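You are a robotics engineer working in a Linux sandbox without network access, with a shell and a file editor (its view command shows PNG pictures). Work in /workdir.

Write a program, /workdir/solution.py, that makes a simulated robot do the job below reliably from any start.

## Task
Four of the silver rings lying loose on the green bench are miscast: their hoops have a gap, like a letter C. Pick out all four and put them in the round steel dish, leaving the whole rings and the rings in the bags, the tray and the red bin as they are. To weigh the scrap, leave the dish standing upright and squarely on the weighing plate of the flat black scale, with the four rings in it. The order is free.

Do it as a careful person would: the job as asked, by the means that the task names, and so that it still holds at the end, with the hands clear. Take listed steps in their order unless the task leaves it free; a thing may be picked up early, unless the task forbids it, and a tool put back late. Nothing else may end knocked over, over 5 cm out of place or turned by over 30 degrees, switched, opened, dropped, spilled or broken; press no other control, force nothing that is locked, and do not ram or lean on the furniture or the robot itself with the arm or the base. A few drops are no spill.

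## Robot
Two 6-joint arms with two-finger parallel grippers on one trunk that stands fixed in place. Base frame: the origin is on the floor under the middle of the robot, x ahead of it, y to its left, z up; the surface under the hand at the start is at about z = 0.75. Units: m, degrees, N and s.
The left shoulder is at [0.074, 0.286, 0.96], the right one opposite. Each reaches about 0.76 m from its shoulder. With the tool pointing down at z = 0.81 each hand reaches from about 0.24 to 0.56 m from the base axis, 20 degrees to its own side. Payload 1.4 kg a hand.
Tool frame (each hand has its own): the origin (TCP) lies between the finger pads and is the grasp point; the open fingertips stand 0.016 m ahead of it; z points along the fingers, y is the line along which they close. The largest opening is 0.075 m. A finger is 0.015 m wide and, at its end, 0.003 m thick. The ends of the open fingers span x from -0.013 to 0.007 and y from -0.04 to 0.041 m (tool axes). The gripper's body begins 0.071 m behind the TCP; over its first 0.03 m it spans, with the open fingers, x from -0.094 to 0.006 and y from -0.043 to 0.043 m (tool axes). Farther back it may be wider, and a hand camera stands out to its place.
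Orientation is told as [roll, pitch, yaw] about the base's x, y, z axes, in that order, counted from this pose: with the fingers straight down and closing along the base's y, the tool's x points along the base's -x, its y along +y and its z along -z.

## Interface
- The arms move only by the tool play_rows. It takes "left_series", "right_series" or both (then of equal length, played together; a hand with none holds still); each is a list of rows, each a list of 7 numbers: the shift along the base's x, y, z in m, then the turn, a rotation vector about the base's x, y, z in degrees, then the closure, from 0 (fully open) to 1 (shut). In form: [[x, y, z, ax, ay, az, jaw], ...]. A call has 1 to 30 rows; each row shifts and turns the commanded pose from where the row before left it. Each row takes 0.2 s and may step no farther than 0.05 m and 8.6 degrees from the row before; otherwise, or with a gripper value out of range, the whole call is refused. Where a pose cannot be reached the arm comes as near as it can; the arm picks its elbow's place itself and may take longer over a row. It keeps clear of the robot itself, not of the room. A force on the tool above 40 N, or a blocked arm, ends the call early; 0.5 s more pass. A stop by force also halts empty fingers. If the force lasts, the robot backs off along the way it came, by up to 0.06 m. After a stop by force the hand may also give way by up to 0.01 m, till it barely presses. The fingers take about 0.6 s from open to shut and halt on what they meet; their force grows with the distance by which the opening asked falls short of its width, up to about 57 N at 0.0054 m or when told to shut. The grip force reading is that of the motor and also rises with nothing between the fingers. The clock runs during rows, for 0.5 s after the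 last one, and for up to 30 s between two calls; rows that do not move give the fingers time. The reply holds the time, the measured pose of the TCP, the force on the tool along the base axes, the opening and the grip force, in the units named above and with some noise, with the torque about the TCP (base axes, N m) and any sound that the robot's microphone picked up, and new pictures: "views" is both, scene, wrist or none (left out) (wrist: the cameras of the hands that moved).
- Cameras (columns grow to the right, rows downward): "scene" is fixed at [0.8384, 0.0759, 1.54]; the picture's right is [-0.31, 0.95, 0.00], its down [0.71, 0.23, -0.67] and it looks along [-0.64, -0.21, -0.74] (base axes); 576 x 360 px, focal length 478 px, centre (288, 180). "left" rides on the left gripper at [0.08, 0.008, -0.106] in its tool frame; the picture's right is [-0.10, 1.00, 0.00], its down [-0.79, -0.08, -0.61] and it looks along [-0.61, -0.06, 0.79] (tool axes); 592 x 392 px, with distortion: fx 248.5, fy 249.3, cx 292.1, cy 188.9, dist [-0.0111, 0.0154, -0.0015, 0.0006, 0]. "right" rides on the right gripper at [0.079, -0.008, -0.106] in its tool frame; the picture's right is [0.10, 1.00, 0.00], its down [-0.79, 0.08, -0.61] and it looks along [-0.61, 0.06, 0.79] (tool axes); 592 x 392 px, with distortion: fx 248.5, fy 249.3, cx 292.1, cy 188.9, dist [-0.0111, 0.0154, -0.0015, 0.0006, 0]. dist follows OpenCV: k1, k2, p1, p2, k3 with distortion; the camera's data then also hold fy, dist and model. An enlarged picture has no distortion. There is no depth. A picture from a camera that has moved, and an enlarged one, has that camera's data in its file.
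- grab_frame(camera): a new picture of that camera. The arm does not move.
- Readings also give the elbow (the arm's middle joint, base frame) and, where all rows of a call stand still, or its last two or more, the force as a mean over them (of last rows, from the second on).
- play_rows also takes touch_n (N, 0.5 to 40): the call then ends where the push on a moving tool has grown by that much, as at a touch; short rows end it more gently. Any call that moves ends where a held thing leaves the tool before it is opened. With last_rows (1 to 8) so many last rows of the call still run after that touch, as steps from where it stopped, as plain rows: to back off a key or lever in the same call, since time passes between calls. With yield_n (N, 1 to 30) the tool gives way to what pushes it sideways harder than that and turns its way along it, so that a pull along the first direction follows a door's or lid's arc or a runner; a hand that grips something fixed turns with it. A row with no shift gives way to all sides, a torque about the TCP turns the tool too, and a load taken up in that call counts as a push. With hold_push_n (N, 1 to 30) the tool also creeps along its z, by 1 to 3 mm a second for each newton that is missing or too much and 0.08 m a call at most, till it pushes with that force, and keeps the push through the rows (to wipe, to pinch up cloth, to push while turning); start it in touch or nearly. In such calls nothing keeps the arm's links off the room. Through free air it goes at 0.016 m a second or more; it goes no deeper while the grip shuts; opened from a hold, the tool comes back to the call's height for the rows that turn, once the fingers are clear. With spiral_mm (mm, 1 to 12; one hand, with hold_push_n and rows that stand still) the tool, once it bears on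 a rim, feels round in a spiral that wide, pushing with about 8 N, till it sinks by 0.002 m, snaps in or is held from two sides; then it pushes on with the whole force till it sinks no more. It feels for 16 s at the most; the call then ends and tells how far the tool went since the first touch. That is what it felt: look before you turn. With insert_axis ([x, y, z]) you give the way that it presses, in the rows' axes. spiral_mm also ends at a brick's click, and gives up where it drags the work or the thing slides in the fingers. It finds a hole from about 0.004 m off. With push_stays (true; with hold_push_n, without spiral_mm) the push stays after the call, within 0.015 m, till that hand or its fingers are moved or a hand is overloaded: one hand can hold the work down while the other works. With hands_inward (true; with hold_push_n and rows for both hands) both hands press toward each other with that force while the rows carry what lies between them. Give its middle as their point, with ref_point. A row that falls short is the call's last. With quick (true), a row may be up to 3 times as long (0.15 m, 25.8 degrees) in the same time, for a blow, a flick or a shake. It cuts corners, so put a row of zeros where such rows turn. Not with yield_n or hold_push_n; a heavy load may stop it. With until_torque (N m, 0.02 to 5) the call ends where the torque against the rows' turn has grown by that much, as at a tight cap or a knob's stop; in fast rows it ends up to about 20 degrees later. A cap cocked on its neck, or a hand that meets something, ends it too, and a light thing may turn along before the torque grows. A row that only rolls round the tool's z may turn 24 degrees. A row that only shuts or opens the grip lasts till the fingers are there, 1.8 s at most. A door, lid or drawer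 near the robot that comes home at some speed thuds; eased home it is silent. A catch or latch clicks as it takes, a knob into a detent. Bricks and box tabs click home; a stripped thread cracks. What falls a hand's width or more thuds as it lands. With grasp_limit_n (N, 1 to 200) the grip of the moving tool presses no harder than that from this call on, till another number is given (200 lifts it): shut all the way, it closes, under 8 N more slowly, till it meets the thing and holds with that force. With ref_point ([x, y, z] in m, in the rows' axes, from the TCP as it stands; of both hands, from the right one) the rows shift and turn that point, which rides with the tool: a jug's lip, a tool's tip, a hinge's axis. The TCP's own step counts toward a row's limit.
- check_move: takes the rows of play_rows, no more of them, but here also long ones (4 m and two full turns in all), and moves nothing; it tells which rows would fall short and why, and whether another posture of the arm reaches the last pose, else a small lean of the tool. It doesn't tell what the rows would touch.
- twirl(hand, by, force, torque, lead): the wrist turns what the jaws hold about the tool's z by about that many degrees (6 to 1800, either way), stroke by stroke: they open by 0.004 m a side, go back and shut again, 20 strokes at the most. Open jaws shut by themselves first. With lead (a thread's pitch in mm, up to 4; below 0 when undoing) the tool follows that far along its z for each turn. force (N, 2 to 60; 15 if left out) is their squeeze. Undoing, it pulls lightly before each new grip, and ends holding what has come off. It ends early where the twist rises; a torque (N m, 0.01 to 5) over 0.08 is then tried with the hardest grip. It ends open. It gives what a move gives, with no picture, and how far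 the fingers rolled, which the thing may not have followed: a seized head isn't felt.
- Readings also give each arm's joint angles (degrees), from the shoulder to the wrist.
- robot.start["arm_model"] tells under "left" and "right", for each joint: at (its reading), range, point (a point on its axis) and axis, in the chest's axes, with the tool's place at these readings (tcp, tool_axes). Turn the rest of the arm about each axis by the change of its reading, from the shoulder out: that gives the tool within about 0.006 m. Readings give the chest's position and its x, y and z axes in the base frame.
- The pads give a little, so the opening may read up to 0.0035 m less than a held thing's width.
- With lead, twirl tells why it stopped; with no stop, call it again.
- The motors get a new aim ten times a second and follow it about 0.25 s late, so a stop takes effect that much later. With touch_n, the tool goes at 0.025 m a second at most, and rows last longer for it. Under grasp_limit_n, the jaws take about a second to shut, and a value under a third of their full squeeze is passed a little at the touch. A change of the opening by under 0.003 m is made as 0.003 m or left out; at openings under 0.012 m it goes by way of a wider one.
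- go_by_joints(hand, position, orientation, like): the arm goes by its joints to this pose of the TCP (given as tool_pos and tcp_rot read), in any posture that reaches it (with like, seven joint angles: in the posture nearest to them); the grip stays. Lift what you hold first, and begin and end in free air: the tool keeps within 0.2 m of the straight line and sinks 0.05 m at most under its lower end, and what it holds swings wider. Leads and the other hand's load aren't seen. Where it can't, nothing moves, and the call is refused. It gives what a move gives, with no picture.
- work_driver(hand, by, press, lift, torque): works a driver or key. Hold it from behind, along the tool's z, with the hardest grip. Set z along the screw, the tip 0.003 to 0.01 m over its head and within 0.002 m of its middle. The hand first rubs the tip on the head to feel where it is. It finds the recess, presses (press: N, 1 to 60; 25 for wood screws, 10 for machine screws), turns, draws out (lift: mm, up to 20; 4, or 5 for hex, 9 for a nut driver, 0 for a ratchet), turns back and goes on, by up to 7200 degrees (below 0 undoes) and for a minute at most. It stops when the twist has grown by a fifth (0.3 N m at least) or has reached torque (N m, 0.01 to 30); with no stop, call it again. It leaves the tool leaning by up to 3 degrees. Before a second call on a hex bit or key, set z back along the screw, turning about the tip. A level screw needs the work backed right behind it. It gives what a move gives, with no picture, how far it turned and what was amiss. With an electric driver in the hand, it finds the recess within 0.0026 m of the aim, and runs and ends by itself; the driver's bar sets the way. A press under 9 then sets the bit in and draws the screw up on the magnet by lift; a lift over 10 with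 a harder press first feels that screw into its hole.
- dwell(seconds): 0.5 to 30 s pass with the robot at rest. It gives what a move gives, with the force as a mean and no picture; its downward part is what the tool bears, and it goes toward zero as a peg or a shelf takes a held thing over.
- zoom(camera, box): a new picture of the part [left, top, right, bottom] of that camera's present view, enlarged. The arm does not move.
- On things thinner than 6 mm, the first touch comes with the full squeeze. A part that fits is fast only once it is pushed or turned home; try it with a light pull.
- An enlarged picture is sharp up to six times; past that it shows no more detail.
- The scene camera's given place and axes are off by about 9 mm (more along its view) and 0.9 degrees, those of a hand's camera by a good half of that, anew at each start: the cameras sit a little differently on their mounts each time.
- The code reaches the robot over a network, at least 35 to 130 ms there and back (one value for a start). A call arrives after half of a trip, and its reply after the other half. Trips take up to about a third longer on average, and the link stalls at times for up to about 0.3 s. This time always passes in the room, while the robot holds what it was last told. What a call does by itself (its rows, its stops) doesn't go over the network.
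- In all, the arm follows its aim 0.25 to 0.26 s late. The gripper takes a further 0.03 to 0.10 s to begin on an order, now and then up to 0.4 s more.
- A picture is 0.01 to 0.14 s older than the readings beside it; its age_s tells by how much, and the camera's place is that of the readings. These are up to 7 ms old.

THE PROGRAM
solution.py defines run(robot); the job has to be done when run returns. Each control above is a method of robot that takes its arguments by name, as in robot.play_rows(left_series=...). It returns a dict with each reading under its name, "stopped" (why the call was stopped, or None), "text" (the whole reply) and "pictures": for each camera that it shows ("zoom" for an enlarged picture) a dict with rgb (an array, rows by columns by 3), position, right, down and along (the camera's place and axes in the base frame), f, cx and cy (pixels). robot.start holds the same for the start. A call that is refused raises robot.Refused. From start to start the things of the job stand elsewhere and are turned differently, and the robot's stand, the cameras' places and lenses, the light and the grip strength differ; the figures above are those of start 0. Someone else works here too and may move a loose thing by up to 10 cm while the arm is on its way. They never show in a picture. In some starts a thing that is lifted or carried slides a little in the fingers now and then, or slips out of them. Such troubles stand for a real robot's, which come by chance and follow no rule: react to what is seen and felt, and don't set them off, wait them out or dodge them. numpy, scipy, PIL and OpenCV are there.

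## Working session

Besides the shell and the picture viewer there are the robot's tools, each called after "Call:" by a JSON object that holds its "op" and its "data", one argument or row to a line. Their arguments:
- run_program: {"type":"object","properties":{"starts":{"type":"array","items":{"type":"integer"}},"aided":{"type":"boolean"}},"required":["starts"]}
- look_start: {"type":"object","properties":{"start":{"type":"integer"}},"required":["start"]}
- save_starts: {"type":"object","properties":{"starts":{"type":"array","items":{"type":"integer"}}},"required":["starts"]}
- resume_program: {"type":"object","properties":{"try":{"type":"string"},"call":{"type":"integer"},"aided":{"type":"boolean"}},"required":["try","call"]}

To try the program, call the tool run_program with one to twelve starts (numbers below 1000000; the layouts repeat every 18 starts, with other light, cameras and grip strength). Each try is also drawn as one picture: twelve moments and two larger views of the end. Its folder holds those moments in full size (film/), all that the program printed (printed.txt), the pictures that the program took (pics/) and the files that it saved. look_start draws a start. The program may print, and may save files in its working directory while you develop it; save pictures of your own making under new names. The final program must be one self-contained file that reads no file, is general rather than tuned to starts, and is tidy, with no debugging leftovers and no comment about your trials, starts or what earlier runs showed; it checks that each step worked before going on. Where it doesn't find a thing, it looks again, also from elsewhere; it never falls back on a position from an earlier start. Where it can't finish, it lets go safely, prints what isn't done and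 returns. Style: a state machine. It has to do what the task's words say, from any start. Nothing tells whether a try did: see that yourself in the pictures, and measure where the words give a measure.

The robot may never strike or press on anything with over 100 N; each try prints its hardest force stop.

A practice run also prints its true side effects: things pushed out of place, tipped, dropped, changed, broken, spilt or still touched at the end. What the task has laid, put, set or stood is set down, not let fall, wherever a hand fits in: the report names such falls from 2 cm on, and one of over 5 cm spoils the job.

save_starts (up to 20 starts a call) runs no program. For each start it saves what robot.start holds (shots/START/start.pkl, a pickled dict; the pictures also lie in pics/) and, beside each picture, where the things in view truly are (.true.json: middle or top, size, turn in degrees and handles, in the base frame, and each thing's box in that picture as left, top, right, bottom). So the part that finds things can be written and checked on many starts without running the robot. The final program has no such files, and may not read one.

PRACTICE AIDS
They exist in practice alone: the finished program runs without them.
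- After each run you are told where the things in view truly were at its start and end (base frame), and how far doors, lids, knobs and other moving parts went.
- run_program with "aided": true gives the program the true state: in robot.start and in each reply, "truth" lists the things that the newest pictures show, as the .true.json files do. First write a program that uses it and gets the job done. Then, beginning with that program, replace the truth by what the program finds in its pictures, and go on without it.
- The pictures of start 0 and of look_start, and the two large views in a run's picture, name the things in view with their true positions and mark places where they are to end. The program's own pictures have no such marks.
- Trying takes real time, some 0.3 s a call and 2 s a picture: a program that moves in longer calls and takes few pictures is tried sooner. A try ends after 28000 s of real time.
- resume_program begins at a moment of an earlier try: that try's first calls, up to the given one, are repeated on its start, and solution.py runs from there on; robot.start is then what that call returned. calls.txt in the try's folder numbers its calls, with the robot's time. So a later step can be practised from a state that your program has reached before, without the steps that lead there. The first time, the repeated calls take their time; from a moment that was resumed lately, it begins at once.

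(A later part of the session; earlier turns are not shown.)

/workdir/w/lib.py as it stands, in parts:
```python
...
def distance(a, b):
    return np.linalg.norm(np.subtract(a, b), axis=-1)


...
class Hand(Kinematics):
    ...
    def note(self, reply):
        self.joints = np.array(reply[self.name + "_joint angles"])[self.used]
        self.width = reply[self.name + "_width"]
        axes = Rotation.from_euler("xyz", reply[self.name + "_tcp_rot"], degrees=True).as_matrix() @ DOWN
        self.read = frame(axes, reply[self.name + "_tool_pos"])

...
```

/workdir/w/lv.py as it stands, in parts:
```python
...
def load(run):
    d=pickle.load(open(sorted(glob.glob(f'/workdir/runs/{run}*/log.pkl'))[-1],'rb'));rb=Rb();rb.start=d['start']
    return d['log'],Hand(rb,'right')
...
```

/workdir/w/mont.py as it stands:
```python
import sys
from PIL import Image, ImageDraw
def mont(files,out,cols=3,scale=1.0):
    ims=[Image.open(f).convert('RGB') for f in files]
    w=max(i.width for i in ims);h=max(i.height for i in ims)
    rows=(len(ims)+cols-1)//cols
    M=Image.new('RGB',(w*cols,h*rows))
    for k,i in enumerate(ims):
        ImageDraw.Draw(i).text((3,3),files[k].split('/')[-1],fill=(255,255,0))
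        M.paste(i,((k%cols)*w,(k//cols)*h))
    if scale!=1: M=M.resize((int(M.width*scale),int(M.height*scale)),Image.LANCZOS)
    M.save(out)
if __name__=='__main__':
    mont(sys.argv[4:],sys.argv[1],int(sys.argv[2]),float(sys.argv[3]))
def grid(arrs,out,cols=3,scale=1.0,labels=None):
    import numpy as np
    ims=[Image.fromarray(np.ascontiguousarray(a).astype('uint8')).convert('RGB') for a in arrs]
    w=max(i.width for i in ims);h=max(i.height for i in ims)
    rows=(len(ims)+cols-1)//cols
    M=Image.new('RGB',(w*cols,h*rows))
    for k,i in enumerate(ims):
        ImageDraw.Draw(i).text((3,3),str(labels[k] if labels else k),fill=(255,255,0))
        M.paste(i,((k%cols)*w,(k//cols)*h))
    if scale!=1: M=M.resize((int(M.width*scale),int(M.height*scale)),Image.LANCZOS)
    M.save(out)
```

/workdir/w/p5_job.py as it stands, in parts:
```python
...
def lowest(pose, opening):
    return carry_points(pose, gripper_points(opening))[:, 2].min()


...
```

Call:
{"op": "run_program", "data": {
  "starts": [2,0,7],
  "aided": true
}}

```text
start 2: the program ran to its end; ended at 255 s after 140 calls; force stops 0; side effects: none; picture: runs/007_start2/film.png
truly, at the start (base frame, m): miscast open ring middle [0.365, -0.176, 0.754], turned -20.0 degrees; steel weighing dish middle [0.528, -0.175, 0.771], turned -94.0 degrees; miscast open ring middle [0.379, 0.001, 0.754], turned 177.0 degrees; miscast open ring middle [0.41, -0.089, 0.754], turned -177.0 degrees; miscast open ring middle [0.263, 0.124, 0.754], turned -44.0 degrees; bench scale pan top [0.462, 0.13, 0.768], turned 90.0 degrees; slim ring middle [0.39, -0.249, 0.752], turned 90.0 degrees; bench scale middle [0.48, 0.13, 0.759], turned 90.0 degrees; small signet ring middle [0.568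, -0.383, 0.755], turned -38.0 degrees; slim ring middle [0.586, -0.369, 0.756], turned -109.0 degrees; slim ring middle [0.556, -0.411, 0.752], turned 112.0 degrees; small signet ring middle [0.598, -0.365, 0.753], turned 124.0 degrees; small signet ring middle [0.597, -0.373, 0.762], turned -27.0 degrees; bench scale tare button middle [0.566, 0.185, 0.769], slid to -0.0 (shut 0.0, open 0.002); slim ring middle [0.586, -0.391, 0.752], turned 34.0 degrees; small signet ring middle [0.593, -0.391, 0.756], turned -161.0 degrees
truly, at the end (base frame, m): miscast open ring middle [0.448, 0.15, 0.786], turned -43.0 degrees; steel weighing dish middle [0.462, 0.128, 0.789], turned -65.0 degrees; miscast open ring middle [0.478, 0.102, 0.786], turned -96.0 degrees; miscast open ring middle [0.486, 0.14, 0.786], turned 165.0 degrees; miscast open ring middle [0.428, 0.115, 0.786], turned -58.0 degrees; bench scale pan top [0.462, 0.13, 0.768], turned 90.0 degrees; slim ring middle [0.39, -0.249, 0.752], turned 90.0 degrees; inspection lamp cord middle [0.35, 0.545, 0.754]; ring sizing stick middle [0.49, 0.53, 0.851], turned 90.0 degrees; faceted band ring middle [0.549, 0.309, 0.757], turned -83.0 degrees; faceted band ring middle [0.558, 0.357, 0.761], turned 4.0 degrees; faceted band ring middle [0.557, 0.34, 0.759], turned -65.0 degrees; faceted band ring middle [0.551, 0.371, 0.753], turned 24.0 degrees; faceted band ring middle [0.555, 0.34, 0.753], turned -109.0 degrees; bench scale middle [0.48, 0.13, 0.759], turned 90.0 degrees; faceted band ring middle [0.557, 0.302, 0.756], turned -31.0 degrees
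truly, parts that move: bench scale tare button slides from 0 (shut) to 2 (open) mm: -0 at the start, -0 to -0 on the way, -0 at the end
3 7s map_bench 
16 34s survey dish [ 523.2 -172.8] 1.00 scale [478.9 132.2] -0.6 0.97 spots [[262, 127], [376, 4], [362, -171], [383, -242], [407, -84], [632, 75], [650, 99], [563, 264]] mount [ -7.4   0.7 -10.9]
19 46s inspect [261.2 129.7] y316 r8.2 f0.40 [43 97 -6] True
22 50s hover [261.4 129.8] y315 r8.2 f0.36 [42 86 -3] True
   touch 747.1
29 62s pinch off [ 0.4  2.  -2.5] w 17.2 lean 9 rel -10
37 77s carry 
40 81s inspect [ 361.7 -172.4] y341 r9.3 f0.40 [47 94  2] True
43 88s hover [ 360.7 -173.6] y340 r9.2 f0.48 [46 94 -2] True
   touch 746.6
49 98s pinch off [-0.7 -1.3 -3.2] w 19.3 lean 0 rel 0
57 113s carry 
60 116s inspect [377.2   5.6] y177 r9.3 f0.41 [45 96  6] True
63 122s hover [377.2   3.9] y177 r9.3 f0.41 [44 76  2] True
   touch 747.9
70 136s pinch off [-0.6  1.2 -1.9] w 19.1 lean 0 rel 0
81 155s carry 
84 160s inspect [ 385.4 -249.7] y-4 r9.0 f0.38 [ 45  76 104] False
87 164s inspect [409.2 -87.1] y183 r10.8 f0.42 [44 95  3] True
90 170s hover [409.5 -88. ] y183 r10.9 f0.40 [41 83  8] True
   touch 748.3
99 183s pinch off [ 2.4  1.  -2. ] w 22.1 lean 9 rel -0
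106 196s carry 
106 196s inspect [409.5 -88. ] y183 r10.9 f0.40 [41 83  8] True
111 204s size_up 
140 255s grip_dish

start 0: the program ran to its end; ended at 145 s after 75 calls; force stops 0; side effects: none; picture: runs/007_start0/film.png
truly, at the start (base frame, m): miscast open ring middle [0.192, -0.124, 0.754], turned 10.0 degrees; steel weighing dish middle [0.458, -0.232, 0.771], turned -57.0 degrees; miscast open ring middle [0.306, -0.158, 0.754], turned 73.0 degrees; miscast open ring middle [0.328, -0.062, 0.754], turned -152.0 degrees; miscast open ring middle [0.194, 0.093, 0.754], turned -27.0 degrees; bench scale pan top [0.412, 0.08, 0.768], turned 90.0 degrees; slim ring middle [0.34, -0.299, 0.752], turned 90.0 degrees; bench scale middle [0.43, 0.08, 0.759], turned 90.0 degrees; bench scale tare button middle [0.516, 0.135, 0.769], slid to -0.0 (shut 0.0, open 0.002); small signet ring middle [0.518, -0.433, 0.755], turned -38.0 degrees; slim ring middle [0.536, -0.419, 0.756], turned -109.0 degrees; small signet ring middle [0.548, -0.415, 0.753], turned 124.0 degrees; small signet ring middle [0.547, -0.423, 0.762], turned -27.0 degrees; slim ring middle [0.506, -0.461, 0.752], turned 112.0 degrees; domed ring middle [0.573, -0.401, 0.758], turned 106.0 degrees; faceted band ring middle [0.514, 0.211, 0.759], turned -20.0 degrees
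truly, at the end (base frame, m): miscast open ring middle [0.192, -0.124, 0.754], turned 10.0 degrees; steel weighing dish middle [0.455, -0.232, 0.771], turned -58.0 degrees; miscast open ring middle [0.406, -0.233, 0.768], turned 56.0 degrees; miscast open ring middle [0.466, -0.206, 0.768], turned 130.0 degrees; miscast open ring middle [0.194, 0.093, 0.754], turned -27.0 degrees; bench scale pan top [0.412, 0.08, 0.768], turned 90.0 degrees; small signet ring middle [0.586, 0.026, 0.753], turned -45.0 degrees; small signet ring middle [0.601, 0.049, 0.753], turned -69.0 degrees; bench scale tare button middle [0.516, 0.135, 0.769], slid to -0.0 (shut 0.0, open 0.002); faceted band ring middle [0.622, -0.035, 0.753], turned -10.0 degrees; bench scale middle [0.43, 0.08, 0.759], turned 90.0 degrees; small signet ring middle [0.675, 0.004, 0.753], turned -179.0 degrees; slim ring middle [0.656, -0.052, 0.755], turned 40.0 degrees; slim ring middle [0.638, -0.079, 0.757], turned -55.0 degrees; small signet ring middle [0.646, -0.076, 0.759], turned 25.0 degrees; domed ring middle [0.694, 0.041, 0.754], turned -79.0 degrees
truly, parts that move: bench scale tare button slides from 0 (shut) to 2 (open) mm: -0 at the start, -0 to -0 on the way, -0 at the end
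3 7s map_bench 
16 33s survey dish [ 460.6 -229.9] 1.00 scale [434.5  79.6] -0.7 1.00 spots [[195, -122], [198, 93], [308, -157], [331, -62], [340, -295], [519, 211], [588, 23], [604, 46]] mount [1.5 1.8 5.9]
19 47s inspect [ 194.6 -121.3] y10 r9.2 f0.44 [44 93 98] False
22 53s inspect [194.9  95.5] y333 r8.2 f0.45 [43 95 89] False
25 57s inspect [ 309.4 -158.9] y72 r9.2 f0.43 [47 98 -4] True
28 64s hover [ 308.5 -158.4] y73 r9.2 f0.44 [48 98 -5] True
   touch 747.8
33 74s pinch off [-0.4 -0.  -2.3] w 19.2 lean 0 rel -1
41 88s carry 
44 91s inspect [332.4 -61.6] y208 r10.8 f0.38 [48 96  0] True
47 97s hover [333.1 -62.5] y208 r10.8 f0.41 [48 95 -6] True
   touch 748.2
52 106s pinch off [ 0.3  1.7 -1.9] w 22.1 lean 0 rel 0
62 123s carry 
65 126s inspect [ 341.8 -299.1] y318 r8.9 f0.41 [ 45  80 100] False
69 137s inspect [519.7 213.8] y296 r7.6 f0.21 [ 44  78 110] False
72 140s inspect [590.4  23.2] y58 r11.3 f0.35 [ 34  49 109] False
75 144s inspect [604.7  48.5] y292 r10.7 f0.33 [36 73 98] False
n()
         ~~~~~~~^^
  File "solution.py", line 709, in run
    state = state()
  File "solution.py", line 931, in g
    spy.state = name; nxt = f(*a); h = job.hand; extra = ''
                            ~^^^^
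  File "solution.py", line 789, in inspect
    view = self.look_at(level(spot, Ring.MIDDLE_Z), 0.22)
  File "solution.py", line 754, in look_at
    hand.travel(cheapest(hand, poses, costs)[0], FULL_OPENING)
                ~~~~~~~~^^^^^^^^^^^^^^^^^^^^
  File "solution.py", line 682, in cheapest
    raise Trouble("no free pose is in reach")
<run_path>.Trouble: no free pose is in reach

start 7: the program ran to its end; ended at 168 s after 93 calls; force stops 0; side effects: weighing dish is still touched; picture: runs/007_start7/film.png
truly, at the start (base frame, m): miscast open ring middle [0.446, -0.125, 0.754], turned 126.0 degrees; steel weighing dish middle [0.558, -0.014, 0.771], turned -177.0 degrees; miscast open ring middle [0.45, -0.058, 0.754], turned 144.0 degrees; miscast open ring middle [0.44, 0.066, 0.754], turned -121.0 degrees; miscast open ring middle [0.235, 0.074, 0.754], turned 57.0 degrees; bench scale pan top [0.512, 0.18, 0.768], turned 90.0 degrees; bench scale middle [0.53, 0.18, 0.759], turned 90.0 degrees; domed ring middle [0.288, -0.674, 0.758], turned 90.0 degrees; small signet ring middle [0.382, -0.674, 0.757], turned 90.0 degrees; domed ring middle [0.247, -0.698, 0.758], turned -133.0 degrees; faceted band ring middle [0.435, -0.698, 0.757], turned -133.0 degrees; ribbed ring middle [0.29, -0.756, 0.758], turned 4.0 degrees; faceted band ring middle [0.476, -0.675, 0.757], turned 90.0 degrees; slim ring middle [0.44, -0.199, 0.752], turned 90.0 degrees; bench scale tare button middle [0.616, 0.235, 0.769], slid to -0.0 (shut 0.0, open 0.002); sorting tray middle [0.36, -0.76, 0.767], turned -180.0 degrees
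truly, at the end (base frame, m): miscast open ring middle [0.568, -0.035, 0.768], turned 123.0 degrees; steel weighing dish middle [0.552, -0.018, 0.771], turned -175.0 degrees; miscast open ring middle [0.566, 0.013, 0.768], turned 128.0 degrees; miscast open ring middle [0.44, 0.066, 0.754], turned -121.0 degrees; miscast open ring middle [0.521, -0.034, 0.768], turned -26.0 degrees; bench scale pan top [0.512, 0.18, 0.768], turned 90.0 degrees; small signet ring middle [0.716, -0.037, 0.753], turned 46.0 degrees; faceted band ring middle [0.722, 0.065, 0.753], turned -10.0 degrees; small signet ring middle [0.686, 0.126, 0.753], turned -45.0 degrees; faceted band ring middle [0.738, 0.001, 0.755], turned 141.0 degrees; slim ring middle [0.738, 0.021, 0.757], turned -55.0 degrees; bench scale middle [0.53, 0.18, 0.759], turned 90.0 degrees; domed ring middle [0.741, -0.017, 0.755], turned 47.0 degrees; slim ring middle [0.742, 0.046, 0.752], turned -79.0 degrees; small signet ring middle [0.737, -0.049, 0.753], turned 21.0 degrees; small signet ring middle [0.746, 0.024, 0.759], turned 25.0 degrees
truly, parts that move: bench scale tare button slides from 0 (shut) to 2 (open) mm: -0 at the start, -0 to -0 on the way, -0 at the end
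3 5s map_bench 
16 32s survey dish [548.6 -10.5] 0.77 scale [524.  182.4] -0.1 0.76 spots [[227, 77], [438, -119], [441, -52], [431, 69], [431, -196], [602, 317], [676, 130], [694, 152]] mount [  4.   -0.7 -11.1]
19 45s inspect [225.4  77. ] y59 r8.3 f0.38 [46 90 16] True
22 50s hover [227.1  76.1] y58 r8.3 f0.44 [44 91 14] True
   touch 752.4
28 60s pinch off [1.5 1.3 2.4] w 17.0 lean 9 rel 1
38 77s carry 
41 81s inspect [ 433.5 -197.5] y329 r8.9 f0.40 [ 45  87 106] False
44 87s inspect [432.5  73.9] y240 r10.8 f0.41 [41 97  1] True
48 98s hover [433.1  71.2] y240 r10.9 f0.35 [42 69 -3] False
51 102s inspect [ 440.7 -125.1] y126 r9.3 f0.38 [47 93  0] True
54 108s hover [ 443.  -124.3] y126 r9.3 f0.41 [50 87 -4] True
   touch 750.7
61 119s pinch off [-0.9 -0.9  0.6] w 19.4 lean 0 rel -0
70 134s carry 
73 137s inspect [445.  -55.5] y145 r9.3 f0.42 [45 92  9] True
76 141s hover [447.4 -57.2] y145 r9.3 f0.42 [44 94  9] True
   touch 751.7
82 151s pinch off [0.6 0.7 1.6] w 19.0 lean 17 rel -0
93 168s carry 
n()
         ~~~~~~~^^
  File "solution.py", line 709, in run
    state = state()
  File "solution.py", line 931, in g
    spy.state = name; nxt = f(*a); h = job.hand; extra = ''
                            ~^^^^
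  File "solution.py", line 789, in inspect
    view = self.look_at(level(spot, Ring.MIDDLE_Z), 0.22)
  File "solution.py", line 754, in look_at
    hand.travel(cheapest(hand, poses, costs)[0], FULL_OPENING)
                ~~~~~~~~^^^^^^^^^^^^^^^^^^^^
  File "solution.py", line 682, in cheapest
    raise Trouble("no free pose is in reach")
<run_path>.Trouble: no free pose is in reach
```

```bash
cd /workdir/w; python3 lv.py 007_start7 moves 20 38 | cut -c1-150; python3 lv.py 007_start7 moves 82 93| cut -c1-150;  python3 lv.py 007_start0 moves 33 42| cut -c1-150; python3 lv.py 007_start0 '[18,19,21,22,37,38,57,58,59]' 3; cp a.png b.png;  python3 lv.py 007_start2 'range(100,141)' 4
```

```text
20 hover 17 pos [227.1  80.1 791.9] low 775.1 q-c [ 0.2  0.6 -0.4  0.5  0.2 -0.3] F [ 3.   5.  -0.4] w 35.0 g 0 
23 pinch 2 pos [229.9  80.2 791.8] low 775.1 q-c [ 0.1  1.1 -0.5  0.6  0.2 -0.2] F [ 2.7  6.3 -1.3] w 35.0 g 0 
24 pinch 4 pos [229.5  79.3 782.9] low 766.2 q-c [ 0.1  0.7 -0.6  0.7  0.2 -0.2] F [ 1.9  3.7 -0.7] w 35.0 g 0 
25 pinch 4 pos [228.7  78.4 772.9] low 756.3 q-c [ 0.2  0.2 -0.5  0.6  0.2 -0.2] F [1.9 3.4 0.3] w 35.0 g 0 
26 pinch 2 pos [228.8  78.1 770.5] low 753.8 q-c [ 0.  -0.  -0.2  0.3  0.2 -0.2] F [ 1.2  2.9 -0.2] w 35.0 g 0 
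27 pinch 7 pos [228.6  78.7 769. ] low 752.4 q-c [ 0.1 -1.  -0.5  1.3  0.2 -0.2] F [1.8 4.9 2.1] w 35.0 g 0 
28 pinch 3 pos [229.1  78.3 769. ] low 752.4 q-c [ 0.  -1.  -0.5  1.3  0.4 -0.1] F [-0.9 -1.8  2.7] w 17.0 g 16 
29 carry 10 pos [232.3  83.2 812.4] low 795.7 q-c [ 0.1  0.6 -0.2  0.2  0.2 -0.1] F [-1.5 -1.4 -1.7] w 17.0 g 16 
30 carry 2 pos [230.6  83.5 814.1] low 797.4 q-c [ 0.2  1.  -0.3  0.3  0.3  0.1] F [ 3.4  7.1 -2.7] w 17.0 g 16 
31 carry 2 pos [231.9  82.7 814.9] low 798.2 q-c [ 0.1  1.3 -0.5  0.6  0.3  0.2] F [-1.6  0.5 -2.1] w 17.0 g 16 
32 carry 2 pos [231.9  84.  816.8] low 800.1 q-c [ 0.   1.3 -0.7  0.6  0.2  0.3] F [-0.4  0.1 -1.9] w 17.0 g 16 
33 carry 24 pos [517.8 -24.5 833.1] low 814.8 q-c [ 0.2 -0.3 -0.5  0.6  0.  -0.2] F [-3.5 -1.4  0.3] w 17.0 g 16 
35 carry 3 pos [517.4 -26.8 822.5] low 804.3 q-c [ 0.2 -1.2  0.7 -0.4 -0.2 -0.1] F [-7.  -3.8  0.3] w 17.0 g 16 
36 carry 3 pos [516.8 -28.  817.8] low 799.8 q-c [ 0.2 -1.2  0.9 -0.6 -0.2  0.1] F [-6.8 -2.7  0.7] w 17.0 g 16 
37 carry 5 pos [520.4 -26.2 786.6] low 768.6 q-c [ 0.1 -1.2  0.8  0.  -0.2  0. ] F [-4.5 -2.8  1.1] w 17.0 g 16 
38 carry 3 pos [520.8 -26.  784.6] low 765.8 q-c [ 0.1 -0.5 -0.2  0.4 -0.2 -0.1] F [-6.3 -2.7  0.9] w 29.2 g 0 
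82 pinch 3 pos [445.7 -54.8 768.5] low 751.6 q-c [ 0.5 -1.5 -0.7  1.4  0.8  0.5] F [-0.6  1.2  4.8] w 19.0 g 16 
83 carry 8 pos [432.3 -53.8 803.1] low 785.8 q-c [-0.1  1.   0.4 -0.7  0.4 -0.4] F [ 0.   0.  -1.6] w 19.0 g 16 
84 carry 4 pos [432.4 -48.8 814.5] low 797.4 q-c [-0.1  1.4 -0.2  0.   0.5 -0.1] F [ 0.  -0.8 -2.5] w 19.0 g 16 
85 carry 2 pos [433.9 -45.4 819.7] low 802.7 q-c [-0.2  1.  -0.4  0.1  0.4  0.1] F [ 4.9  4.  -0.9] w 19.0 g 17 
86 carry 2 pos [433.2 -45.2 818.5] low 801.5 q-c [-0.1  0.8 -0.4  0.   0.2  0.1] F [2.6 2.1 0.4] w 19.0 g 16 
87 carry 2 pos [432.4 -46.2 818.5] low 801.6 q-c [-0.1  0.6 -0.4  0.3  0.   0.1] F [ 0.2 -0.9 -1.6] w 19.0 g 16 
88 carry 17 pos [549.1  10.1 831.9] low 812.5 q-c [ 0.3 -0.2 -0.5  0.   0.3 -0.2] F [0.2 0.9 1. ] w 19.0 g 16 
90 carry 3 pos [548.    5.7 824.6] low 805.2 q-c [ 0.4 -0.5 -0.4  0.2  0.3  0. ] F [-4.7 -1.5  0.7] w 19.0 g 16 
91 carry 2 pos [548.5   4.6 821.8] low 802.5 q-c [ 0.4 -0.6 -0.3  0.1  0.4  0.1] F [-6.7 -3.8  0.4] w 19.0 g 16 
92 carry 6 pos [556.9   8.8 786.3] low 767.0 q-c [ 0.3 -0.6  0.2  0.3  0.4  0.2] F [-6.9 -4.4  1.4] w 19.0 g 16 
93 carry 3 pos [560.2  10.9 788.3] low 766.8 q-c [ 0.3 -0.7  0.2 -0.7  0.5  0.1] F [-4.1 -2.5  1.3] w 31.3 g 0 
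33 pinch 3 pos [ 307.8 -159.4  763.7] low 747.6 q-c [-0.  -1.3 -0.6  1.5 -0.1  0.3] F [-1.5 -0.3  5.6] w 19.2 g 17 
34 carry 10 pos [ 303.1 -162.   807.8] low 791.5 q-c [ 0.1  0.6  0.5 -0.3  0.   0.2] F [ 0.3  0.5 -3.8] w 19.2 g 17 
35 carry 3 pos [ 307.2 -160.2  815.6] low 799.4 q-c [ 0.   0.7  0.3  0.1 -0.1  0. ] F [-0.8 -0.4 -3.8] w 19.2 g 17 
36 carry 13 pos [ 434.4 -228.7  823.8] low 807.6 q-c [ 0.2 -0.5 -0.   0.4 -0.1  0.4] F [-3.6 -0.9 -0.4] w 19.2 g 17 
38 carry 3 pos [ 434.6 -230.1  818. ] low 801.9 q-c [ 0.2 -0.5 -0.3  0.3 -0.1  0.1] F [-3.  -0.3  0.7] w 19.2 g 17 
39 carry 2 pos [ 433.7 -230.8  816.6] low 800.6 q-c [ 0.2 -0.4 -0.6  0.3 -0.2  0. ] F [-0.9  0.9  0.7] w 19.2 g 18 
40 carry 6 pos [ 433.3 -230.6  785.1] low 769.1 q-c [ 0.2 -0.7 -0.5  0.5 -0.2  0.1] F [-0.5 -0.2  1.8] w 19.2 g 17 
41 carry 3 pos [ 432.1 -231.3  783.4] low 767.4 q-c [ 0.2 -0.7  0.   0.1 -0.2  0. ] F [-1.2  0.9  1.3] w 31.2 g 0 
42 inspect 15 pos [326.1 -38.6 863.1] low 846.9 q-c [-0.2 -0.5  0.7 -0.3  0.2 -0.1] F [-1.2 -1.3 -0.1] w 74.9 g 0 
```

View /workdir/w/b.png

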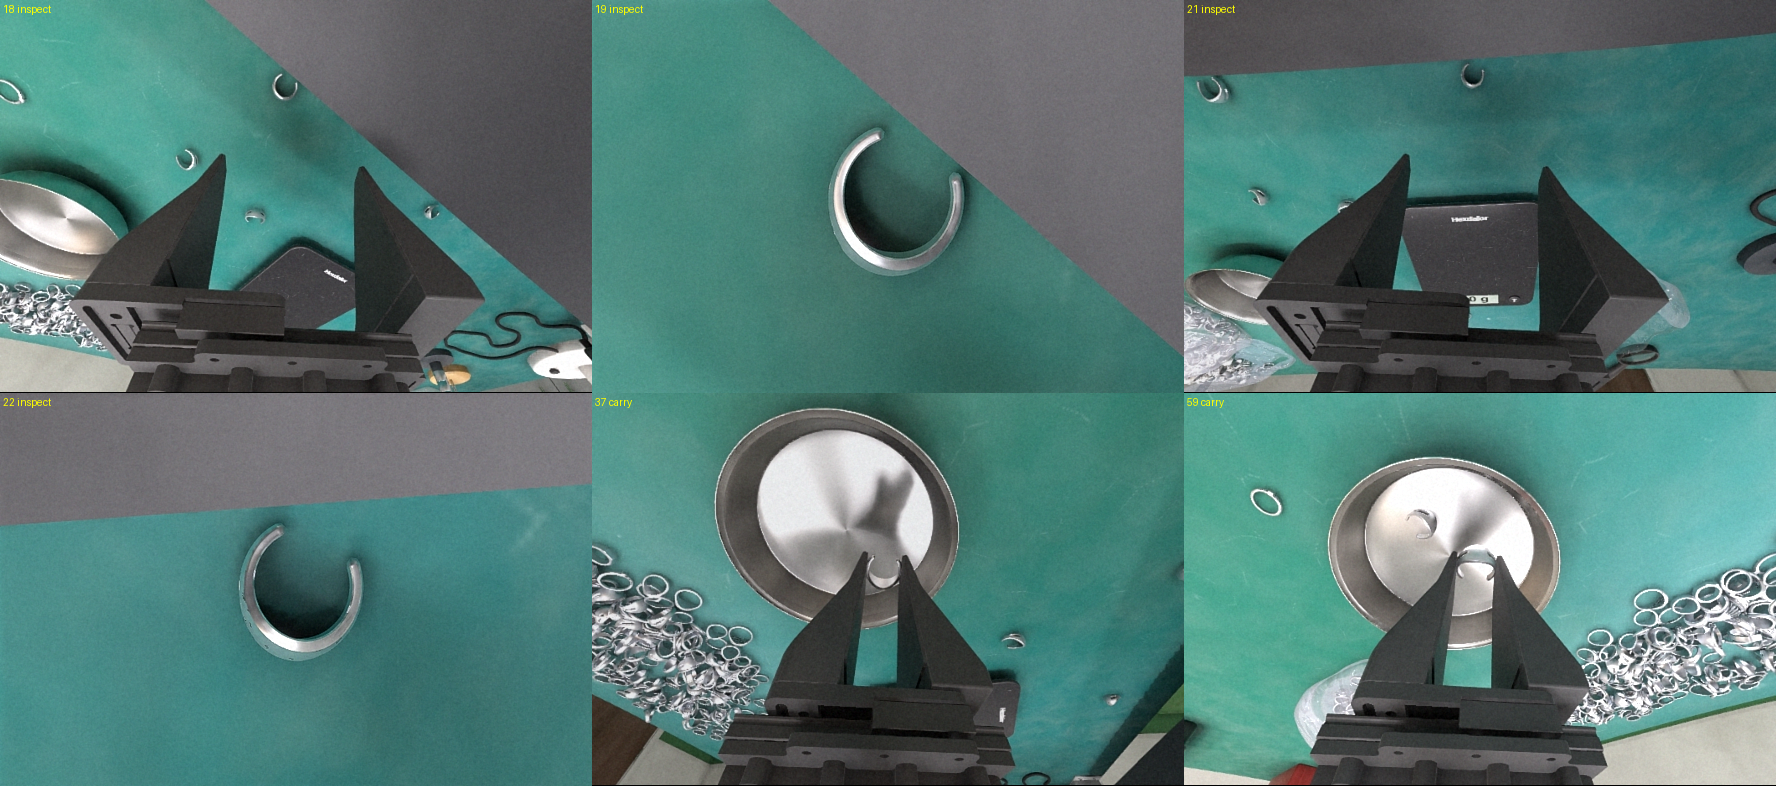

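View /workdir/w/a.png

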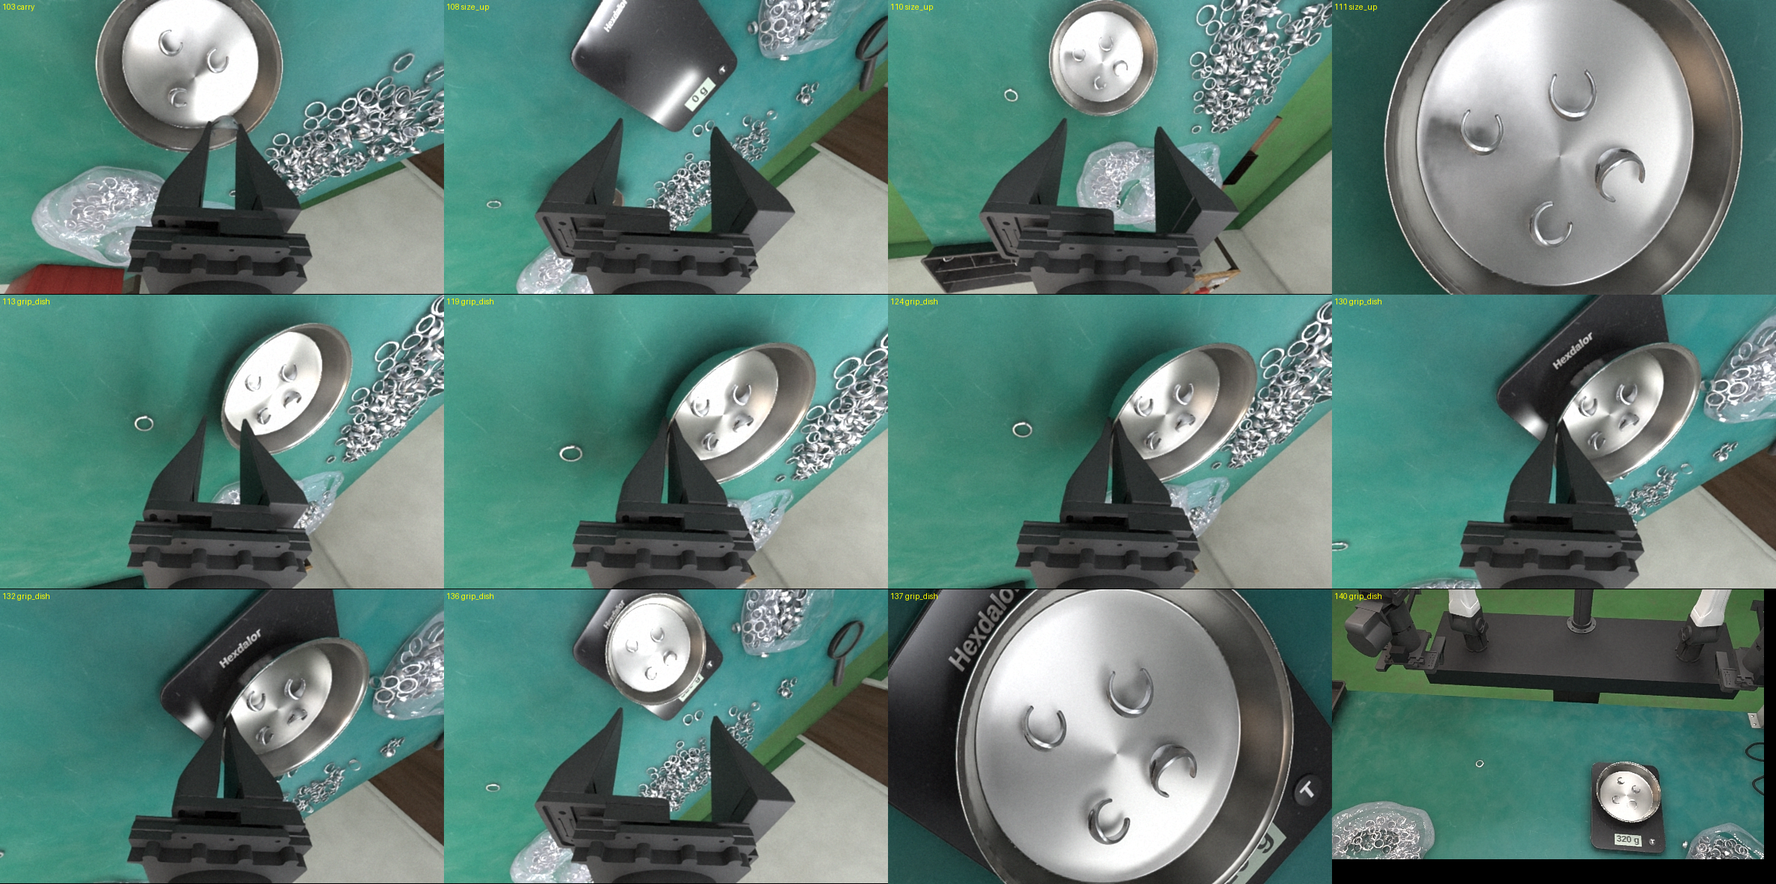

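```bash
cd /workdir/w; cat > tr.py <<'E'
from lv import *
for run in sys.argv[1:]:
    log,h=load(run);last={};print(run)
    for e in log:
        for t in e.get('reply',{}).get('truth',None) or []:
            if t['name'].startswith('misc') or 'dish' in t['name'] or t['name']=='bench scale':
                key=(t['name'][:7],t.get('id'),round(max(t['size'][:2]),3) if t['name'].startswith('misc') else 0);c=np.array(t['centre'])*1e3
                L=last.setdefault(t['name'],[])
                if all(distance(c,o)>1.2 for o in L):
                    if e['state'] not in ('survey','map_bench'): print('  ',e['n'],e['state'],t['name'][:7],c,t.get('yaw'),t.get('tilt'))
                    L.append(c)
E
python3 tr.py 007_start0 007_start7 007_start2; python3 lv.py 007_start2 moves 112 135 | cut -c1-150
```

```text
007_start0
   33 pinch miscast [ 304. -157.  755.] 70.0 14
   34 carry miscast [ 300. -160.  798.] 70.0 13
   35 carry miscast [ 303. -157.  805.] 70.0 14
   36 carry miscast [ 430. -225.  814.] 68.0 14
   38 carry miscast [ 431. -226.  808.] 68.0 14
   39 carry miscast [ 430. -227.  807.] 68.0 14
   40 carry miscast [ 430. -227.  776.] 68.0 14
   41 carry miscast [ 425. -225.  768.] 70.0 14
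   42 inspect steel w [ 455. -232.  771.] -58.0 0
   42 inspect miscast [ 423. -225.  768.] 70.0 14
   53 carry miscast [322. -67. 795.] -151.0 12
   54 carry miscast [329. -61. 808.] -151.0 10
   55 carry miscast [328. -63. 809.] -151.0 10
   57 carry miscast [327. -63. 807.] -151.0 10
   58 carry miscast [ 452. -202.  809.] 131.0 10
   60 carry miscast [ 454. -203.  807.] 131.0 10
   61 carry miscast [ 460. -202.  777.] 131.0 10
   62 carry miscast [ 466. -207.  768.] 131.0 12
   63 inspect miscast [ 406. -233.  768.] 56.0 14
007_start7
   28 pinch miscast [237.  73. 754.] 60.0 15
   29 carry miscast [241.  80. 796.] 60.0 14
   30 carry miscast [241.  80. 798.] 60.0 14
   32 carry miscast [241.  81. 800.] 60.0 14
   33 carry miscast [529. -29. 818.] -32.0 31
   35 carry miscast [527. -29. 809.] -33.0 30
   36 carry miscast [527. -31. 804.] -32.0 30
   37 carry miscast [530. -29. 773.] -32.0 29
   38 carry miscast [527. -29. 768.] -28.0 15
   39 inspect steel w [552. -18. 771.] -175.0 0
   39 inspect miscast [521. -34. 768.] -26.0 15
   61 pinch miscast [ 445. -124.  754.] 128.0 13
   62 carry miscast [ 443. -126.  789.] 128.0 14
   63 carry miscast [ 445. -124.  799.] 128.0 14
   64 carry miscast [ 448. -123.  803.] 128.0 14
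   66 carry miscast [560. -44. 820.] 128.0 24
   68 carry miscast [558. -42. 810.] 128.0 24
   69 carry miscast [566. -37. 777.] 128.0 23
   70 carry miscast [568. -35. 768.] 123.0 14
   82 pinch miscast [450. -56. 755.] 148.0 13
   83 carry miscast [438. -58. 788.] 148.0 14
   84 carry miscast [438. -52. 799.] 147.0 14
   85 carry miscast [439. -49. 804.] 148.0 14
   87 carry miscast [438. -50. 803.] 148.0 14
   88 carry miscast [556.  15. 819.] 137.0 37
   90 carry miscast [555.  10. 811.] 136.0 36
   91 carry miscast [556.   9. 809.] 136.0 36
   92 carry miscast [564.  13. 773.] 135.0 36
   93 carry miscast [566.  13. 768.] 128.0 14
007_start2
   29 pinch miscast [264. 124. 755.] -42.0 13
   30 carry miscast [261. 116. 795.] -41.0 14
   31 carry miscast [267. 117. 806.] -42.0 13
   32 carry miscast [ 499. -174.  817.] -91.0 21
   34 carry miscast [ 496. -177.  810.] -91.0 22
   35 carry miscast [ 494. -178.  805.] -91.0 22
   36 carry miscast [ 496. -178.  775.] -91.0 22
   37 carry miscast [ 497. -176.  768.] -93.0 15
   38 inspect steel w [ 524. -175.  771.] -95.0 0
   38 inspect miscast [ 493. -175.  768.] -94.0 15
   49 pinch miscast [ 365. -179.  754.] -18.0 13
   50 carry miscast [ 360. -180.  798.] -17.0 13
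   51 carry miscast [ 365. -179.  806.] -18.0 13
   52 carry miscast [ 527. -146.  816.] -72.0 13
   54 carry miscast [ 526. -149.  810.] -73.0 13
   55 carry miscast [ 524. -150.  806.] -73.0 13
   56 carry miscast [ 524. -150.  776.] -73.0 13
   57 carry miscast [ 523. -149.  768.] -73.0 14
   70 pinch miscast [378.   2. 755.] 176.0 13
   71 carry miscast [374.  -1. 795.] 176.0 14
   72 carry miscast [377.   1. 803.] 176.0 14
   73 carry miscast [379.   2. 808.] 176.0 13
   74 carry miscast [377.   1. 807.] 176.0 13
   75 carry miscast [ 527. -196.  817.] -137.0 12
   76 carry miscast [ 528. -199.  817.] -136.0 12
   78 carry miscast [ 526. -200.  809.] -136.0 13
   79 carry miscast [ 524. -201.  805.] -136.0 13
   80 carry miscast [ 527. -200.  776.] -135.0 13
   81 carry miscast [ 527. -200.  768.] -135.0 14
   82 inspect miscast [ 487. -170.  768.] -89.0 15
   100 carry miscast [397. -95. 797.] -177.0 13
   101 carry miscast [399. -93. 806.] -177.0 12
   102 carry miscast [ 547. -170.  823.] 139.0 15
   104 carry miscast [ 544. -171.  811.] 138.0 16
   105 carry miscast [ 548. -172.  777.] 138.0 16
   106 carry miscast [ 551. -177.  768.] 134.0 12
   107 size_up miscast [ 524. -206.  768.] -126.0 14
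   118 grip_dish miscast [ 522. -148.  769.] -74.0 13
   118 grip_dish miscast [ 523. -205.  769.] -127.0 14
   118 grip_dish miscast [ 487. -169.  769.] -89.0 15
   120 grip_dish miscast [ 501. -155.  773.] -73.0 15
   120 grip_dish steel w [ 502. -181.  776.] -96.0 7
   120 grip_dish miscast [ 501. -212.  774.] -126.0 19
   120 grip_dish miscast [ 529. -184.  770.] 132.0 17
   120 grip_dish miscast [ 466. -175.  777.] -88.0 18
   121 grip_dish miscast [ 509. -156.  790.] -74.0 14
   121 grip_dish steel w [ 510. -182.  793.] -96.0 5
   121 grip_dish miscast [ 508. -212.  791.] -127.0 18
   121 grip_dish miscast [ 536. -185.  788.] 132.0 15
   121 grip_dish miscast [ 473. -175.  793.] -89.0 17
   122 grip_dish miscast [ 515. -154.  795.] -74.0 14
   122 grip_dish steel w [ 516. -180.  798.] -96.0 3
   122 grip_dish miscast [ 514. -211.  796.] -127.0 16
   122 grip_dish miscast [ 542. -183.  794.] 132.0 14
   122 grip_dish miscast [ 479. -174.  797.] -89.0 16
   123 grip_dish miscast [ 518. -152.  799.] -74.0 14
   123 grip_dish steel w [ 519. -178.  802.] -96.0 3
   123 grip_dish miscast [ 518. -209.  799.] -127.0 16
   123 grip_dish miscast [ 546. -181.  798.] 132.0 14
   123 grip_dish miscast [ 483. -172.  801.] -89.0 16
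   125 grip_dish miscast [449. 151. 813.] -43.0 13
   125 grip_dish steel w [464. 129. 816.] -64.0 2
   125 grip_dish miscast [479. 102. 813.] -96.0 14
   125 grip_dish miscast [488. 141. 813.] 165.0 13
   125 grip_dish miscast [430. 115. 814.] -58.0 15
   127 grip_dish miscast [447. 149. 801.] -42.0 13
   127 grip_dish steel w [462. 127. 803.] -64.0 3
   127 grip_dish miscast [477. 100. 801.] -95.0 16
   127 grip_dish miscast [486. 139. 799.] 164.0 14
   127 grip_dish miscast [428. 113. 802.] -58.0 16
   128 grip_dish miscast [477. 101. 800.] -95.0 15
   129 grip_dish miscast [445. 147. 796.] -42.0 13
   129 grip_dish steel w [460. 125. 799.] -64.0 3
   129 grip_dish miscast [475.  98. 796.] -95.0 16
   129 grip_dish miscast [484. 137. 795.] 164.0 14
   129 grip_dish miscast [425. 111. 798.] -58.0 16
   131 grip_dish miscast [448. 150. 788.] -42.0 13
   131 grip_dish steel w [463. 128. 790.] -64.0 2
   131 grip_dish miscast [478. 102. 788.] -95.0 15
   131 grip_dish miscast [487. 140. 787.] 164.0 13
   131 grip_dish miscast [428. 114. 789.] -58.0 15
   133 grip_dish miscast [448. 150. 786.] -43.0 14
   133 grip_dish steel w [462. 128. 789.] -64.0 0
   133 grip_dish miscast [478. 102. 786.] -96.0 14
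   133 grip_dish miscast [486. 140. 786.] 165.0 12
   133 grip_dish miscast [428. 114. 786.] -58.0 15
112 grip_dish 17 pos [ 439.4 -195.1  829.2] low 808.6 q-c [-0.4 -0.8 -0.3  0.8  0.2 -0.1] F [-0.4 -0.1  1.9] w 29.6 g 0 
114 grip_dish 2 pos [ 438.6 -192.2  824.7] low 804.1 q-c [-0.4 -0.8 -0.1  0.4  0.1 -0.1] F [ 0.1 -0.2  1. ] w 29.6 g 0 
115 grip_dish 8 pos [ 444.8 -188.1  787.4] low 766.9 q-c [-0.2 -0.9  0.5  0.5  0.  -0.2] F [-1.8 -1.1  1. ] w 29.6 g 0 
116 grip_dish 2 pos [ 451.  -187.9  789.6] low 769.1 q-c [-0.1 -0.7 -0.1  0.5 -0.1 -0.2] F [-0.4  0.   0.4] w 29.6 g 0 
117 grip_dish 2 pos [ 449.9 -188.9  788.8] low 768.2 q-c [-0.1 -0.5 -0.4  0.5 -0.2 -0.2] F [ 1.3 -0.3  1.1] w 29.6 g 0 
118 grip_dish 3 pos [ 452.2 -186.9  790.7] low 774.0 q-c [ 0.  -0.5 -0.4  0.1 -0.5 -0.2] F [-1.1 -0.6  2.6] w 3.7 g 53 
120 grip_dish 11 pos [ 434.1 -192.2  803.6] low 786.9 q-c [-0.   1.8  0.7  1.5  0.2 -0.2] F [-0.2 -0.2 -5.2] w 3.6 g 53 
121 grip_dish 5 pos [ 440.4 -191.6  818.8] low 802.1 q-c [ 0.   1.8  1.1  2.7  0.8 -0.1] F [ 1.   0.3 -5.9] w 3.6 g 53 
122 grip_dish 3 pos [ 446.1 -190.8  822.4] low 805.7 q-c [-0.   1.8  1.3  2.8  1.2 -0.1] F [ 0.6 -0.1 -5.9] w 3.6 g 53 
123 grip_dish 2 pos [ 449.6 -189.3  825.5] low 808.8 q-c [ 0.   1.8  1.   3.1  1.3 -0.1] F [-0.2  0.6 -6.8] w 3.6 g 53 
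125 grip_dish 30 pos [411.1  84.3 837.6] low 820.9 q-c [-0.2  0.3  1.3  2.8  0.8 -0.2] F [-5.1 -4.4 -3.7] w 3.6 g 53 
126 grip_dish 2 pos [410.8  84.5 837.6] low 820.9 q-c [-0.2  0.3  1.3  2.7  0.8 -0.2] F [-3.  -4.7 -2.7] w 3.6 g 53 
127 grip_dish 4 pos [409.5  82.9 826.4] low 809.7 q-c [-0.2  0.4  0.9  2.9  0.8 -0.2] F [-3.1 -3.3 -2.6] w 3.6 g 54 
128 grip_dish 2 pos [409.4  83.3 825.9] low 809.2 q-c [-0.2  0.4  0.8  2.8  0.6 -0.2] F [-0.9  0.  -1.7] w 3.6 g 53 
129 grip_dish 2 pos [407.4  81.3 822.8] low 806.1 q-c [-0.3  0.2  1.3  2.5  0.5 -0.3] F [ 1.9  1.7 -1.9] w 3.6 g 53 
131 grip_dish 9 pos [409.4  84.2 812.1] low 795.4 q-c [-0.2 -0.5  1.   2.5  0.5 -0.3] F [-2.2 -2.7  0.7] w 3.6 g 54 
133 grip_dish 3 pos [414.7  88.8 814.4] low 794.2 q-c [-0.2 -0.5  1.   0.7  0.5 -0.3] F [-2.7 -3.  -0.8] w 24.7 g 1 
134 grip_dish 7 pos [411.3  85.6 849.5] low 829.1 q-c [-0.2  0.4  0.2 -0.3  0.5 -0.2] F [ 2.9  2.3 -0.9] w 24.6 g 0 
135 grip_dish 10 pos [435.3  89.4 961.1] low 931.9 q-c [ 0.3 -0.9  0.7 -0.3  0.1 -0.4] F [-5.  -3.5 -1.7] w 74.7 g 0 
```

```bash
cd /workdir/w; cat > t13.py <<'E'
from lv import *
np.set_printoptions(precision=2,suppress=True,linewidth=200)
for run in ('007_start0','007_start2','007_start7'):
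    log,h=load(run);M=[e for e in log if e['call']=='play_rows' and 'right_series' in e['kw'] and e['state'] not in('grip_dish',)]
    D=[];L=[]
    for a,b in zip(M,M[1:]):
        h.note(b['reply']);rows=np.array(b['kw']['right_series'])
        if b['state']=='pinch' and lowest(h.pose,.03)<.756: continue
        if b['state'] in('hover','inspect') and len(rows)>12: continue
        h.note(a['reply']);q0=h.joints;h.note(b['reply'])
        D.append(h.joints-q0);L.append(b['command']-h.joints)
    D=np.array(D);L=np.array(L);print(run)
    for j in range(6):
        print(' j',j+1,*['%s: %.2f±%.2f (%d) |'%(n,L[m,j].mean(),L[m,j].std(),m.sum()) for n,m in (('++',D[:,j]>8),('+',(D[:,j]>.5)&(D[:,j]<8)),('-',(D[:,j]<-.5)&(D[:,j]>-8)),('--',D[:,j]<-8)) if m.any()])
E
python3 t13.py
```

```text
007_start0
 j 1 ++: 0.23±0.06 (3) | +: 0.14±0.10 (2) | --: -0.24±0.07 (5) |
 j 2 ++: 0.75±0.24 (3) | +: 0.68±0.21 (11) | -: -0.68±0.18 (6) | --: -0.72±0.00 (1) |
 j 3 ++: 0.32±0.11 (3) | +: 0.13±0.24 (4) | -: -0.31±0.14 (4) | --: -0.81±0.62 (5) |
 j 4 ++: 0.29±0.46 (6) | +: -0.07±0.17 (4) | -: -0.31±0.15 (8) | --: -0.11±0.00 (1) |
 j 5 +: -0.00±0.00 (1) | -: -0.27±0.00 (1) |
 j 6 ++: 0.36±0.20 (4) | +: 0.17±0.00 (1) | -: -0.14±0.00 (1) | --: -0.55±0.19 (4) |
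007_start2
 j 1 ++: 0.34±0.17 (5) | +: 0.14±0.00 (1) | -: -0.12±0.11 (4) | --: -0.11±0.13 (6) |
 j 2 ++: 0.85±0.34 (6) | +: 0.94±0.31 (21) | -: -0.66±0.23 (10) | --: -0.64±0.38 (3) |
 j 3 ++: 0.09±0.48 (5) | +: -0.32±0.54 (14) | -: -0.51±0.44 (11) | --: -0.65±0.63 (6) |
 j 4 ++: 0.23±0.43 (8) | +: 0.28±0.33 (12) | -: -0.07±0.36 (18) | --: -0.53±0.25 (2) |
 j 5 +: 0.25±0.23 (3) | -: -0.11±0.26 (6) |
 j 6 ++: 0.41±0.26 (7) | +: 0.15±0.18 (2) | -: -0.21±0.13 (3) | --: -0.57±0.23 (4) |
007_start7
 j 1 ++: 0.15±0.11 (4) | +: 0.02±0.18 (5) | -: -0.28±0.00 (1) | --: -0.30±0.03 (5) |
 j 2 ++: 0.36±0.19 (4) | +: 0.66±0.29 (16) | -: -0.92±0.27 (6) | --: -0.83±0.11 (3) |
 j 3 ++: 0.20±0.24 (6) | +: -0.05±0.54 (3) | -: -0.19±0.31 (9) | --: 0.17±0.38 (6) |
 j 4 ++: 0.16±0.42 (4) | +: 0.27±0.28 (7) | -: -0.21±0.41 (12) | --: -0.25±0.23 (4) |
 j 5 ++: 0.20±0.10 (2) | +: -0.09±0.05 (2) | -: -0.16±0.11 (2) | --: -0.31±0.00 (1) |
 j 6 ++: 0.34±0.10 (6) | +: 0.15±0.17 (5) | -: -0.56±0.15 (2) | --: -0.35±0.31 (4) |
```

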